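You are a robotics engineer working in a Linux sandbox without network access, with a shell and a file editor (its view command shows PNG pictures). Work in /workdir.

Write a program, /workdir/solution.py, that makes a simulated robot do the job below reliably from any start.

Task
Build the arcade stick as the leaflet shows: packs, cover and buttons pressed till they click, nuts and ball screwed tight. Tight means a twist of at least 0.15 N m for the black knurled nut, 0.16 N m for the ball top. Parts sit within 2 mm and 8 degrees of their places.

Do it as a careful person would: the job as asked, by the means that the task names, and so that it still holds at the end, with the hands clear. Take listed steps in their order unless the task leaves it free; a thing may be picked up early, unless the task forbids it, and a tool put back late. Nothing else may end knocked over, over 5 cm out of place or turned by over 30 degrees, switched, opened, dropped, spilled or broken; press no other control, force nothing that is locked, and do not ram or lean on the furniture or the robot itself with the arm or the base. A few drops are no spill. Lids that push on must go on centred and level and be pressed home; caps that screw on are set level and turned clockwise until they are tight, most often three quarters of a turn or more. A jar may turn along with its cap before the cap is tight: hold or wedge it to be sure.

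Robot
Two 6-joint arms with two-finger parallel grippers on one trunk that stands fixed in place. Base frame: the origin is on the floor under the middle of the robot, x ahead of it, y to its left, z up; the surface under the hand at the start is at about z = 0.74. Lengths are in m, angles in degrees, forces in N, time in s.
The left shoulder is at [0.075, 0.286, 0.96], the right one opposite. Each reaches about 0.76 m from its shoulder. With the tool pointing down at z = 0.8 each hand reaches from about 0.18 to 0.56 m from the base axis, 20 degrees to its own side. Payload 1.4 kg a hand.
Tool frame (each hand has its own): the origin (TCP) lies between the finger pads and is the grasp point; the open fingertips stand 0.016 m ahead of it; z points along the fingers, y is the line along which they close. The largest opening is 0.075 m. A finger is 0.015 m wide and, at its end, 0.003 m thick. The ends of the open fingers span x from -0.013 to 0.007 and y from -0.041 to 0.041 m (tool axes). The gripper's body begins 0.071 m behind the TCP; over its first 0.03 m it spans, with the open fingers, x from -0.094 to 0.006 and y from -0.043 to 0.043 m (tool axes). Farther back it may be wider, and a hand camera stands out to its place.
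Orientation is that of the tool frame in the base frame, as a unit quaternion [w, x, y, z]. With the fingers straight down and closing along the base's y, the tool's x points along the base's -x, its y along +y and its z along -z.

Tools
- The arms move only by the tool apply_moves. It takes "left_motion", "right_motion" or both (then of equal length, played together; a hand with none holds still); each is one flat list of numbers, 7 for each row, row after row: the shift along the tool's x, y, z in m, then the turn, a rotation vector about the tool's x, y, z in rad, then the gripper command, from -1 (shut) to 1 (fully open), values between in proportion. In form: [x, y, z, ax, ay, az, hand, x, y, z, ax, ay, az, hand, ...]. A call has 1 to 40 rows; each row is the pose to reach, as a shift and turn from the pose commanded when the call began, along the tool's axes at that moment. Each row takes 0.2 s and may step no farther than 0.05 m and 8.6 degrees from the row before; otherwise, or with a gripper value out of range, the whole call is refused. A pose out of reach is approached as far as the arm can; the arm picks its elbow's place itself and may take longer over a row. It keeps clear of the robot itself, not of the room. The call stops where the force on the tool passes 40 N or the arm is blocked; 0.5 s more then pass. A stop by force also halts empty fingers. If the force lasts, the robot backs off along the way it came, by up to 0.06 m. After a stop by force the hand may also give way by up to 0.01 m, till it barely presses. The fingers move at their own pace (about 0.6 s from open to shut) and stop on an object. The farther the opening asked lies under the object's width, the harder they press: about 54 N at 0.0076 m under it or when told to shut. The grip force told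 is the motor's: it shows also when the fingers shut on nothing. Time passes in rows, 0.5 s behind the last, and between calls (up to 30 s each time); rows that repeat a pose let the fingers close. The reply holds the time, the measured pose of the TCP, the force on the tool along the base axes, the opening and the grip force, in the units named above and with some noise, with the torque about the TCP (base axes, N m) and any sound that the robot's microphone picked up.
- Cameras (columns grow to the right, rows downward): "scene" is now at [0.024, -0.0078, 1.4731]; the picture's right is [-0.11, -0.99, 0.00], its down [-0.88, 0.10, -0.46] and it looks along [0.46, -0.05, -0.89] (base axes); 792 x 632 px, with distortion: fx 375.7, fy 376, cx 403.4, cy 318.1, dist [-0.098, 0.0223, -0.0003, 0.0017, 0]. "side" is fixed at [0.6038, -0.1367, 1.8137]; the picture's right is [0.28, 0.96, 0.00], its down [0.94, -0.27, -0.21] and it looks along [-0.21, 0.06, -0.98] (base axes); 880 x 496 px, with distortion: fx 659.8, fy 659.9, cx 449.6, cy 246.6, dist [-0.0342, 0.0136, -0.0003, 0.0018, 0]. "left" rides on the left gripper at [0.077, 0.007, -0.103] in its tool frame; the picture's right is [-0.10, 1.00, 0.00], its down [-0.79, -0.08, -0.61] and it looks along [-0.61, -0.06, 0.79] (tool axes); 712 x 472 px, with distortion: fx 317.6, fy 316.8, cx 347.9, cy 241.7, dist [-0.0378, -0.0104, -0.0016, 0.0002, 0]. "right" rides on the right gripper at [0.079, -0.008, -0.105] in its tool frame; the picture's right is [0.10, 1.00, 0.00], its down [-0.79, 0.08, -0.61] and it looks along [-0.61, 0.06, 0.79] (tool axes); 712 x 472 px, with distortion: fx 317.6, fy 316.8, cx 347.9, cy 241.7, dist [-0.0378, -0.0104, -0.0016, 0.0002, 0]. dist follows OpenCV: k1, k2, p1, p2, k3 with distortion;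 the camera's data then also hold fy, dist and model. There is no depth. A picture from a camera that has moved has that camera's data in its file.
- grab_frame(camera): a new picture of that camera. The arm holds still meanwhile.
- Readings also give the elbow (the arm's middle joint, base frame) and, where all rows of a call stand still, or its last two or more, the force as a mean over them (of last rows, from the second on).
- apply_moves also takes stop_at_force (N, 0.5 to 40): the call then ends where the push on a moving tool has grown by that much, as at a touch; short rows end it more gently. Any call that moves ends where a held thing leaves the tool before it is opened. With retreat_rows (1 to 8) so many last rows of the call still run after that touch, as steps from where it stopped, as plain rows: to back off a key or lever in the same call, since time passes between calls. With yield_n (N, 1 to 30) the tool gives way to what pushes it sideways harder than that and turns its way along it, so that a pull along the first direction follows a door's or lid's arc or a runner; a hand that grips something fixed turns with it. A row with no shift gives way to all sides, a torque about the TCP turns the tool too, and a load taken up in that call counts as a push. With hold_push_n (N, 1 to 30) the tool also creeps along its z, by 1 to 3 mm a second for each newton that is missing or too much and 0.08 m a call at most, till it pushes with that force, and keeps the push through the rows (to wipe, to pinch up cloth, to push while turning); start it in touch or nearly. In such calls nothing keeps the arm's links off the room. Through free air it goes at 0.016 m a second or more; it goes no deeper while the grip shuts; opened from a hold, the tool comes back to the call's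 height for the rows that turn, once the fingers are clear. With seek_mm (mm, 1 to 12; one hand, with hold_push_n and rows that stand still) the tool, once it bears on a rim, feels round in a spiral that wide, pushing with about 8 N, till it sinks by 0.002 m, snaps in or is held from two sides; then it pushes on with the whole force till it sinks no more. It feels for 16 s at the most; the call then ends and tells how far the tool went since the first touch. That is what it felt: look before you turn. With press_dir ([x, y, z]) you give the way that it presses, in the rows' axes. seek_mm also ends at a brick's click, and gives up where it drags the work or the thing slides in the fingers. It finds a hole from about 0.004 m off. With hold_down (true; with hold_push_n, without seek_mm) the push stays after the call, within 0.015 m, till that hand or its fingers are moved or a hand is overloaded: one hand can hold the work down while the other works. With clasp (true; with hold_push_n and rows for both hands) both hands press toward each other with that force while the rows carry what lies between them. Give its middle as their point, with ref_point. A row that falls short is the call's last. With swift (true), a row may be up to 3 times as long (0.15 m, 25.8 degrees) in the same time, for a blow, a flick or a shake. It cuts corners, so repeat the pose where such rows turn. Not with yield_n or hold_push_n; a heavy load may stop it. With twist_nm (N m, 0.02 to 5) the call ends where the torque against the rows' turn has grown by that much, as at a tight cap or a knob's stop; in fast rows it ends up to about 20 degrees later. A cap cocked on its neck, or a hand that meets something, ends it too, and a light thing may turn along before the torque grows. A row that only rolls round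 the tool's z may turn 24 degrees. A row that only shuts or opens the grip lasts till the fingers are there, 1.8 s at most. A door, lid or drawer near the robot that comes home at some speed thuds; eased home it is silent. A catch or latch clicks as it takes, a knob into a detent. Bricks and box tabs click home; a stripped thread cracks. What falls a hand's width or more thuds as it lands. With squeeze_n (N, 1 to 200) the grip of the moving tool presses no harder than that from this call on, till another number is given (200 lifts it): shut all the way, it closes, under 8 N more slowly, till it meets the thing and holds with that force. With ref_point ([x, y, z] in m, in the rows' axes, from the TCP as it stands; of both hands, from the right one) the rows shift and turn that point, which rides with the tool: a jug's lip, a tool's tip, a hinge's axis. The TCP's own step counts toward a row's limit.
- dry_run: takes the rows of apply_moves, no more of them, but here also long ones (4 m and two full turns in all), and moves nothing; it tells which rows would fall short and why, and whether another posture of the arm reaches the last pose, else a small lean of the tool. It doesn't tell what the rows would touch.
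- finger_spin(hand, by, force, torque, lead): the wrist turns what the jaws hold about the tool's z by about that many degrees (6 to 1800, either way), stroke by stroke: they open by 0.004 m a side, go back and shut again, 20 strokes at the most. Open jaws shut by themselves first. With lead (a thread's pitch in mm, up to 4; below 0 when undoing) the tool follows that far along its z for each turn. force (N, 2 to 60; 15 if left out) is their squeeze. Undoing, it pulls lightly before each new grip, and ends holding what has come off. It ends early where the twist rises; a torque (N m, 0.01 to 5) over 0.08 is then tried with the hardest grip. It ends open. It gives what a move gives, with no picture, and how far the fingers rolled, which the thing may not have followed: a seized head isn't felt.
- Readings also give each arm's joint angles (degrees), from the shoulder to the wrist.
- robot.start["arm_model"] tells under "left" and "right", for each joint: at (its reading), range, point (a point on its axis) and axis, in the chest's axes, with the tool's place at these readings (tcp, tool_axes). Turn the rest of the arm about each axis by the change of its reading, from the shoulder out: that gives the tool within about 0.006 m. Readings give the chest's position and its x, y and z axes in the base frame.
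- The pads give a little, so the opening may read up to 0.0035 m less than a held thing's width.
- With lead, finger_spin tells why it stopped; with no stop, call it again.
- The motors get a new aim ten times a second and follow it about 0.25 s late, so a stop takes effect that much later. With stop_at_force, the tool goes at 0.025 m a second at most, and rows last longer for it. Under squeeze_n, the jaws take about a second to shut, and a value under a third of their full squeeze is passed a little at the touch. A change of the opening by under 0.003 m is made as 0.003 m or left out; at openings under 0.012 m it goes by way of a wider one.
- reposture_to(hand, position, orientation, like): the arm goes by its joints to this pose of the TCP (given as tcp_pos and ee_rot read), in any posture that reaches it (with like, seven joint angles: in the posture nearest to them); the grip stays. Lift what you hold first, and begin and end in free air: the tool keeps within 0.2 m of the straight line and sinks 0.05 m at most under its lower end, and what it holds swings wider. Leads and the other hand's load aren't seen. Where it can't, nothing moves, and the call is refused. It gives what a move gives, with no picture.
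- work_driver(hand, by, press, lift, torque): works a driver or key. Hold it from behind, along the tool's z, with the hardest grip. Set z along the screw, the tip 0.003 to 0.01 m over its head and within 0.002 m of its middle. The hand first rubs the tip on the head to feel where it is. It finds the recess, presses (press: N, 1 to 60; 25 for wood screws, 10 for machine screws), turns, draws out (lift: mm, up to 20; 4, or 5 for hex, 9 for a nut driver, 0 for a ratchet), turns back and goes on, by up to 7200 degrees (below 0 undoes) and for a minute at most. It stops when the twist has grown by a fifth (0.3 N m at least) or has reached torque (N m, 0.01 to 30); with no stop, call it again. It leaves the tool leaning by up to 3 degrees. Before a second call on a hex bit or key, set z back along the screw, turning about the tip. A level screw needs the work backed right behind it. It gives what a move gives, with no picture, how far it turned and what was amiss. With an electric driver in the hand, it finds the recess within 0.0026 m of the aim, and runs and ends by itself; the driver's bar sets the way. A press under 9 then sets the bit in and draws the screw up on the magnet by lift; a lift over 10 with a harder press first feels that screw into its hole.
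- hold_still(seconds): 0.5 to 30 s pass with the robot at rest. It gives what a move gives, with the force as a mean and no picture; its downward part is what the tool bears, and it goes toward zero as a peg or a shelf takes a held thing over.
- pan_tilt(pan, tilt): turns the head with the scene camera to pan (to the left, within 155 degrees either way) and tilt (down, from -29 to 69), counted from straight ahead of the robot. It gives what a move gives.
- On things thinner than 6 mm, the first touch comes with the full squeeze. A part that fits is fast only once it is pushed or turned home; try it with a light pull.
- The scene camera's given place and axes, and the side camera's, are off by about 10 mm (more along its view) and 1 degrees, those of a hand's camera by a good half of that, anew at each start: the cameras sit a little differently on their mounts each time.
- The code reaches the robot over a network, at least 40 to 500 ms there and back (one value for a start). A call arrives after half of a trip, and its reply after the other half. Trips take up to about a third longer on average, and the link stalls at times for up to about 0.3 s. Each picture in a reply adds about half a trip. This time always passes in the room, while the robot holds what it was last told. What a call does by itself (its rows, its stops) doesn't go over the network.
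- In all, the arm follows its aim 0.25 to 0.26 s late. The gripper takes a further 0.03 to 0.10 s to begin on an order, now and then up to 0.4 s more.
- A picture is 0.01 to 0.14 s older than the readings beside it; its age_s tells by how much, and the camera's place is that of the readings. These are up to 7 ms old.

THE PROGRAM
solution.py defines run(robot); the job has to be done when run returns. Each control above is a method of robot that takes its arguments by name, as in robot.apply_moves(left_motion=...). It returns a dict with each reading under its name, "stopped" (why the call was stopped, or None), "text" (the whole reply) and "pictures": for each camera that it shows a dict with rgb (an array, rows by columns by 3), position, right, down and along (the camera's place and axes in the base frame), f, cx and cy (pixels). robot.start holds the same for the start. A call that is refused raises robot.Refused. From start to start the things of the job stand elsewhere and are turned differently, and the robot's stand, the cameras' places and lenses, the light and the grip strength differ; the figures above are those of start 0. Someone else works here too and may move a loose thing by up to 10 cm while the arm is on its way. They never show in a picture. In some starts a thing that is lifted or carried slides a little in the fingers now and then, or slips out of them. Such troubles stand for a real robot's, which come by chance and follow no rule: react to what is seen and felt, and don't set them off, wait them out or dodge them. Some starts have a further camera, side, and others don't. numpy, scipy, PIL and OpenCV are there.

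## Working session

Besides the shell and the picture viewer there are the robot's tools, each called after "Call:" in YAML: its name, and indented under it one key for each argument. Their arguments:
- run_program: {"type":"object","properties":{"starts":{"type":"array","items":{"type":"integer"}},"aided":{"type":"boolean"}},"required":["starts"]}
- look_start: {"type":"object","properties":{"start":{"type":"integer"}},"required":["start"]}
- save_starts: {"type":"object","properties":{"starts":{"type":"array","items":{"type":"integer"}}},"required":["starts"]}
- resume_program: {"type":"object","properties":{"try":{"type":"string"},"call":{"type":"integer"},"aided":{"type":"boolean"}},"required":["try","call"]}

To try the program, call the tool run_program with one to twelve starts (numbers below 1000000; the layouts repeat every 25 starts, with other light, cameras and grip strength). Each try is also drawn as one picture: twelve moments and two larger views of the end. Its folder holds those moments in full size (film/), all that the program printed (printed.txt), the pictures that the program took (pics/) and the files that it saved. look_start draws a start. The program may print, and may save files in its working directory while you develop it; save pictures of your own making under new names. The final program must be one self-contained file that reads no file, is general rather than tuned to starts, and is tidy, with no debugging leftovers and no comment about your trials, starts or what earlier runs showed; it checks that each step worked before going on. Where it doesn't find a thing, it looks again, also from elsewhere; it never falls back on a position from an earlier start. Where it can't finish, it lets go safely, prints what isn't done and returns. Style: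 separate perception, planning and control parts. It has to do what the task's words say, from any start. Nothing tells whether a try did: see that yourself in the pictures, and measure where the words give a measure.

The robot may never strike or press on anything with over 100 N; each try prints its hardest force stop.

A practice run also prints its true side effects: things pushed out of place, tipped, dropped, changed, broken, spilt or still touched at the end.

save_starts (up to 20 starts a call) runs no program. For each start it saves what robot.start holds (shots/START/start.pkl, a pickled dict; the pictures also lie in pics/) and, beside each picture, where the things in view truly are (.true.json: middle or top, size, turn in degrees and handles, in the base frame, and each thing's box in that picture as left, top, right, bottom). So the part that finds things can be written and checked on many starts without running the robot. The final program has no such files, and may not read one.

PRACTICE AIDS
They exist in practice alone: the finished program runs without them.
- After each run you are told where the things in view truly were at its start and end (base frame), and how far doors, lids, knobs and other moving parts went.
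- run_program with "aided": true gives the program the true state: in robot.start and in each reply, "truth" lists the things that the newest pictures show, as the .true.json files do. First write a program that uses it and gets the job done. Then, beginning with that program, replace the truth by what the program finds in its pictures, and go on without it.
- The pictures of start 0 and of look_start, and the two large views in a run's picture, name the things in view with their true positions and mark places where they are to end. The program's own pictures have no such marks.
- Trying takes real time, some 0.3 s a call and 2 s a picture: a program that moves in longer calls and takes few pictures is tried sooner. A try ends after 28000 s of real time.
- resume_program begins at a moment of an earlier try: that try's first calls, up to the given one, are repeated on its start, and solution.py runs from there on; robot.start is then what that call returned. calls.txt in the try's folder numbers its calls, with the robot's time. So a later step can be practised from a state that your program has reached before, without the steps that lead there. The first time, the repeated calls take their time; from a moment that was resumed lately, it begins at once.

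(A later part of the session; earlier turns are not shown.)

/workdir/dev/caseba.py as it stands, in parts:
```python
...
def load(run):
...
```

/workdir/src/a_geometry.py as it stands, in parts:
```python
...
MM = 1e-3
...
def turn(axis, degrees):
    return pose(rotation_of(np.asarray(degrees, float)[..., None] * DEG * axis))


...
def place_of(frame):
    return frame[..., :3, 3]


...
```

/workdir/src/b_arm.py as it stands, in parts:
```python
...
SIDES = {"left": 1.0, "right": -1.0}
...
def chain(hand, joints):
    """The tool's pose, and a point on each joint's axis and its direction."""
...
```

```bash
cd /workdir && cat > /tmp/t3.py <<'E'
exec(open('src/a_geometry.py').read()); exec(open('src/b_arm.py').read())
import pickle,collections
np.set_printoptions(precision=2,suppress=True,linewidth=190)
G=collections.defaultdict(list)
def err(h,q,qt):
    d=(place_of(chain(h,q)[0])-place_of(chain(h,qt)[0]))/MM; return np.r_[q-qt,d@turn(Z,-SIDES[h]*qt[0])[:3,:3]]
for s in (0,3):
    prev=None
    for r in pickle.load(open(f'runs/008_start{s}/rec.pkl','rb')):
        h=r['hand']; i=r['info']
        if r['tag']=='dither': G[s,h,i[2]].append((i[0],i[1],err(h,r['q'],r['qc']))); pe=err(h,r['q'],r['qc'])
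        if 'descent' in r['tag']: G[r['tag'],i[2]].append(err(h,r['q'],i[0])-pe)
        if r['tag']=='touch': print('touch',r['q'],place_of(chain(h,r['q'])[0])/MM)
        if r['tag']=='press':
            l=r['last']; F=np.array(l[h+'_wrist_force']); print(i[0],'q-qc',r['q']-r['qc'],'moved',err(h,r['q'],i[1]),'F',F@turn(Z,r['q'][0])[:3,:3],l['stopped'] or '')
S=collections.defaultdict(list)
for k,v in G.items():
    if isinstance(k[0],str): print(k,'mean',np.mean(v,0),'sd',np.std(v,0)); continue
    m=np.median([x[2] for x in v],0); print(k,'bias',m)
    for n,rep,e in v: S[n].append(e-m); S[rep].append(e-m)
for k,v in S.items(): print(k,np.sqrt(np.mean(np.square(v),0)))
E
python3 /tmp/t3.py
```

```text
touch [36.43 51.14 67.03 60.82 89.6  -2.59] [406.59 -45.2  821.8 ]
4 q-qc [-13.46  -3.93   4.48  -0.01  -0.09  -1.99] moved [-13.46  -2.75   5.07  -0.92  -0.11  -2.   -28.51 -97.41   0.9 ] F [ 2.77  0.13 -0.4 ] 
8 q-qc [-13.5   -4.99   5.24  -0.14  -0.06  -2.  ] moved [-13.5   -2.64   6.41  -1.96  -0.1   -2.02 -31.82 -96.97  -5.3 ] F [-1.42  0.49  0.2 ] 
15 q-qc [-13.61  -6.77   4.48   0.4   -0.04  -2.36] moved [-13.61  -2.37   6.68  -3.01  -0.11  -2.38 -29.92 -98.49  -8.91] F [-1.24  1.17  4.9 ] 
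25 q-qc [-13.59  -9.53   3.11   2.45   0.06  -2.38] moved [-13.59  -2.19   6.77  -3.23  -0.06  -2.42 -29.94 -98.48 -10.6 ] F [ 2.12  0.41 16.9 ] 
35 q-qc [-13.61 -12.36   1.9    4.57   0.19  -2.38] moved [-13.61  -2.08   7.03  -3.39   0.03  -2.43 -31.06 -98.64 -12.31] F [ 1.82  0.97 25.7 ] 
25 q-qc [-13.57  -9.67   3.32   2.29   0.13  -2.39] moved [-13.57  -2.33   6.99  -3.4    0.02  -2.43 -30.13 -98.57 -10.5 ] F [ 1.32  1.07 15.3 ] 
15 q-qc [-13.61  -6.87   4.66   0.19  -0.02  -2.42] moved [-13.61  -2.46   6.86  -3.23  -0.09  -2.45 -29.77 -98.6   -9.  ] F [-0.52  1.85  4.7 ] 
8 q-qc [-13.67  -4.94   5.57  -0.85  -0.07  -2.4 ] moved [-13.67  -2.59   6.74  -2.67  -0.11  -2.42 -31.2  -98.66  -7.29] F [-1.17  0.06 -0.9 ] 
2 q-qc [-13.7   -3.61   5.36  -0.59  -0.12  -2.42] moved [-13.7   -3.02   5.65  -1.04  -0.13  -2.42 -30.95 -98.85   0.6 ] F [ 0.18 -0.08 -1.7 ] 
touch [30.67 37.87 92.21 24.01 89.08 -2.72] [467.09 -57.9  821.21]
4 q-qc [-14.09  -3.08   2.42   0.69  -0.97  -2.41] moved [ -14.09   -1.78    3.26    2.19   -0.95   -2.4   -37.68 -108.45   -4.51] F [1.8  0.09 0.1 ] 
8 q-qc [-14.01  -4.36   1.92  -0.03  -0.84  -2.37] moved [ -14.01   -1.76    3.59    2.97   -0.82   -2.36  -42.9  -106.86   -6.9 ] F [1.6  0.46 1.1 ] 
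15 q-qc [-14.14  -6.64   0.86  -2.94  -0.83  -2.5 ] moved [ -14.14   -1.77    3.99    2.69   -0.79   -2.48  -44.43 -107.69   -8.51] F [3.31 0.27 7.9 ] 
25 q-qc [-14.14  -9.73  -0.99  -6.38  -0.65  -2.64] moved [ -14.14   -1.61    4.23    3.     -0.58   -2.6   -47.73 -107.6   -11.01] F [ 2.39  2.42 16.8 ] 
35 q-qc [-14.18 -12.71  -2.1  -10.85  -0.49  -2.68] moved [ -14.18   -1.34    5.21    2.28   -0.38   -2.62  -51.77 -107.52  -16.9 ] F [ 3.92  0.92 25.9 ] 
25 q-qc [-14.15 -10.02  -0.44  -7.1   -0.69  -2.64] moved [ -14.15   -1.89    4.78    2.28   -0.61   -2.6   -47.44 -107.66  -10.91] F [ 0.42  0.71 18.  ] 
15 q-qc [-14.11  -6.92   1.5   -3.57  -0.81  -2.6 ] moved [ -14.11   -2.05    4.63    2.05   -0.77   -2.57  -45.03 -107.48   -8.9 ] F [ 0.82 -0.04  7.6 ] 
8 q-qc [-14.11  -4.77   2.81  -1.02  -0.9   -2.53] moved [ -14.11   -2.17    4.48    1.98   -0.88   -2.51  -43.48 -107.44   -7.31] F [-2.06  0.09  2.3 ] 
2 q-qc [-14.14  -2.93   2.94   1.24  -1.07  -2.43] moved [ -14.14   -2.28    3.36    1.99   -1.06   -2.43  -36.33 -108.92   -1.11] F [-0.    1.04 -1.4 ] 
touch [ 29.81  31.3  101.3   38.82  96.22  39.97] [ 385.5 -101.9  819.2]
4 q-qc [-14.84  -3.09   1.98   0.39  -0.45  -3.38] moved [-14.84  -2.05   2.62   0.45  -0.22  -3.39 -25.33 -95.31   2.62] F [ 1.82  0.24 -1.6 ] 
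8 q-qc [-14.79  -4.11   2.23   0.77  -0.64  -3.37] moved [-14.79  -2.04   3.51   0.9   -0.18  -3.4  -32.72 -93.15  -0.7 ] F [ 0.94 -0.36 -0.1 ] 
15 q-qc [-14.82  -5.23   2.14   0.59  -0.57  -3.33] moved [-14.82  -1.35   4.54   0.83   0.29  -3.38 -41.05 -92.54  -8.49] F [ 0.44 -1.05  1.4 ] 
25 q-qc [-14.74  -6.44   1.87  -2.01   0.26  -3.28] moved [-14.74   0.02   5.88  -1.61   1.69  -3.36 -44.12 -95.5  -21.7 ] F [ 2.35 -1.26  2.8 ] 
35 q-qc [-14.76  -7.65   0.62  -3.67   0.54  -3.24] moved [-14.76   1.4    6.23  -3.11   2.54  -3.36 -44.83 -97.99 -31.2 ] F [ 3.96  0.08 11.1 ] 
25 q-qc [-14.71  -5.2    2.1   -3.42   0.94  -3.27] moved [-14.71   1.26   6.11  -3.02   2.37  -3.36 -43.81 -97.41 -30.  ] F [ 2.16 -0.06  3.1 ] 
15 q-qc [-14.72  -3.15   3.01  -1.78   0.79  -3.23] moved [-14.72   0.73   5.41  -1.54   1.65  -3.29 -43.25 -95.42 -24.19] F [ 1.41 -1.31 -3.1 ] 
8 q-qc [-14.83  -3.35   2.81   0.43  -0.07  -3.32] moved [-14.83  -1.28   4.09   0.56   0.39  -3.35 -37.3  -93.88  -7.39] F [ 0.11  0.8  -0.1 ] 
2 q-qc [-14.76  -3.23   2.83   0.98   0.03  -3.35] moved [-14.76  -2.72   3.15   1.01   0.14  -3.36 -29.5  -94.77   4.6 ] F [-0.8  -1.44 -1.4 ] 
(0, 'left', 0.36) bias [ 0.04  0.23 -0.01  0.06  0.03 -0.02 -0.56 -0.04 -1.16]
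('descent', 0.36) mean [ 0.02  0.    0.15 -0.05  0.03  0.   -0.67  0.01 -0.56] sd [0.07 0.14 0.33 0.19 0.05 0.03 1.47 0.47 1.19]
('ddescent', 0.36) mean [ 0.03 -0.1  -0.24  0.21 -0.03  0.04  0.44  0.17  1.59] sd [0.11 0.17 0.32 0.24 0.06 0.1  1.3  0.82 1.32]
(0, 'left', 0.55) bias [ 0.06  0.05  0.21 -0.06  0.01 -0.02 -1.11 -0.17 -2.08]
('descent', 0.55) mean [ 0.02 -0.14  0.4  -0.16  0.01  0.02 -0.67  0.39 -0.75] sd [0.07 0.3  0.41 0.31 0.06 0.04 1.03 0.55 1.79]
('ddescent', 0.55) mean [ 0.01  0.35 -0.62  0.36  0.01  0.02  0.43  0.12 -0.29] sd [0.07 0.28 0.55 0.35 0.05 0.06 1.   0.66 2.77]
(0, 'right', 0.36) bias [-0.    0.14  0.13  0.01 -0.01 -0.05 -0.59 -0.2  -1.43]
(0, 'right', 0.55) bias [-0.08  0.25  0.    0.23  0.02  0.04 -1.02 -0.63 -1.46]
(3, 'left', 0.36) bias [ 0.    0.13  0.17 -0.07 -0.03 -0.02 -0.63  0.03 -1.3 ]
(3, 'left', 0.55) bias [-0.01  0.15 -0.36  0.13 -0.07  0.05  0.37  0.14 -1.43]
(3, 'right', 0.36) bias [ 0.03  0.13  0.13 -0.02  0.02  0.01 -0.63  0.11 -0.95]
(3, 'right', 0.55) bias [-0.02  0.11  0.14 -0.02  0.01  0.02 -0.47  0.03 -3.11]
a [0.1  0.22 0.48 0.35 0.11 0.11 0.93 0.79 1.99]
0 [0.09 0.18 0.4  0.27 0.1  0.13 0.81 0.73 2.08]
b [0.08 0.24 0.5  0.33 0.09 0.11 1.22 0.63 2.22]
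c [0.1  0.23 0.67 0.37 0.09 0.12 1.28 0.67 1.58]
d [0.1  0.22 0.48 0.32 0.1  0.14 0.86 0.73 1.63]
e [0.07 0.19 0.24 0.17 0.1  0.13 0.71 0.45 1.58]
1 [0.1  0.28 0.67 0.39 0.1  0.12 1.23 0.7  1.91]
2 [0.08 0.2  0.34 0.26 0.11 0.12 0.99 0.55 1.4 ]
```

```bash
cd /workdir && cat > /tmp/t4.py <<'E'
import pickle,numpy as np
np.set_printoptions(precision=2,suppress=True,linewidth=190)
R=pickle.load(open('runs/008_start0/rec.pkl','rb'))
k=[i for i,r in enumerate(R) if r['tag']=='touch'][0]
for r in R[k-5:k+1]:
    print(r['tag'],r['hand'],r['qc'],r['q']-r['qc'],[x for x in r['last']['text'].split('\n') if not x.startswith(('left_','right_','chest','head'))])
E
python3 /tmp/t4.py; tail -42 runs/008_start0/calls.txt | head -12 | cut -c1-300
```

```text
dither right [35.14 57.1  43.99 58.51 88.9   0.53] [-0.04  0.18 -0.07  0.03  0.02 -0.12] ['t: 305.2', "right joints allow a turn about the tool's z of: [120.0, -120.0]"]
ddescent right [35.14 56.99 46.92 55.68 88.9   0.53] [-0.04  0.43  0.18 -0.1   0.04 -0.11] ['t: 308.1', "right joints allow a turn about the tool's z of: [120.0, -120.0]"]
 right [-45.  10.  90.  80.  90. -15.] [ 0.29  0.9  -0.84 -0.31  0.18  0.41] ['t: 312.1', "right joints allow a turn about the tool's z of: [140.0, -100.0]"]
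 right [49.58 59.53 28.96 91.51 90.   -0.42] [-13.3   -9.97  13.01  -4.4   -0.36  -2.41] ['t: 315.6', 'right hand out of reach, approached as far as the arm can: row 14 (row 14: joint 4 at its end (1 is at the shoulder); short by 0.012 m and 1.0 degrees)', "right joints allow a turn about the tool's z of: [120.0, -120.0]"]
 right [49.58 56.82 54.72 68.45 90.   -0.42] [-13.2   -7.16   8.2   -1.52  -0.41  -2.19] ['t: 317.2', "right joints allow a turn about the tool's z of: [120.0, -120.0]"]
touch right [49.58 58.93 58.82 62.25 90.   -0.42] [-13.15  -7.78   8.21  -1.43  -0.4   -2.17] ['t: 319.1', "right joints allow a turn about the tool's z of: [120.0, -120.0]"]
90 305.2 s apply_moves
91 308.1 s apply_moves
92 312.1 s apply_moves
93 315.6 s apply_moves
94 317.2 s apply_moves
95 319.1 s apply_moves
96 321.1 s apply_moves
97 322.8 s apply_moves
98 324.4 s apply_moves
99 326.1 s apply_moves
100 327.7 s apply_moves
101 329.3 s apply_moves
```

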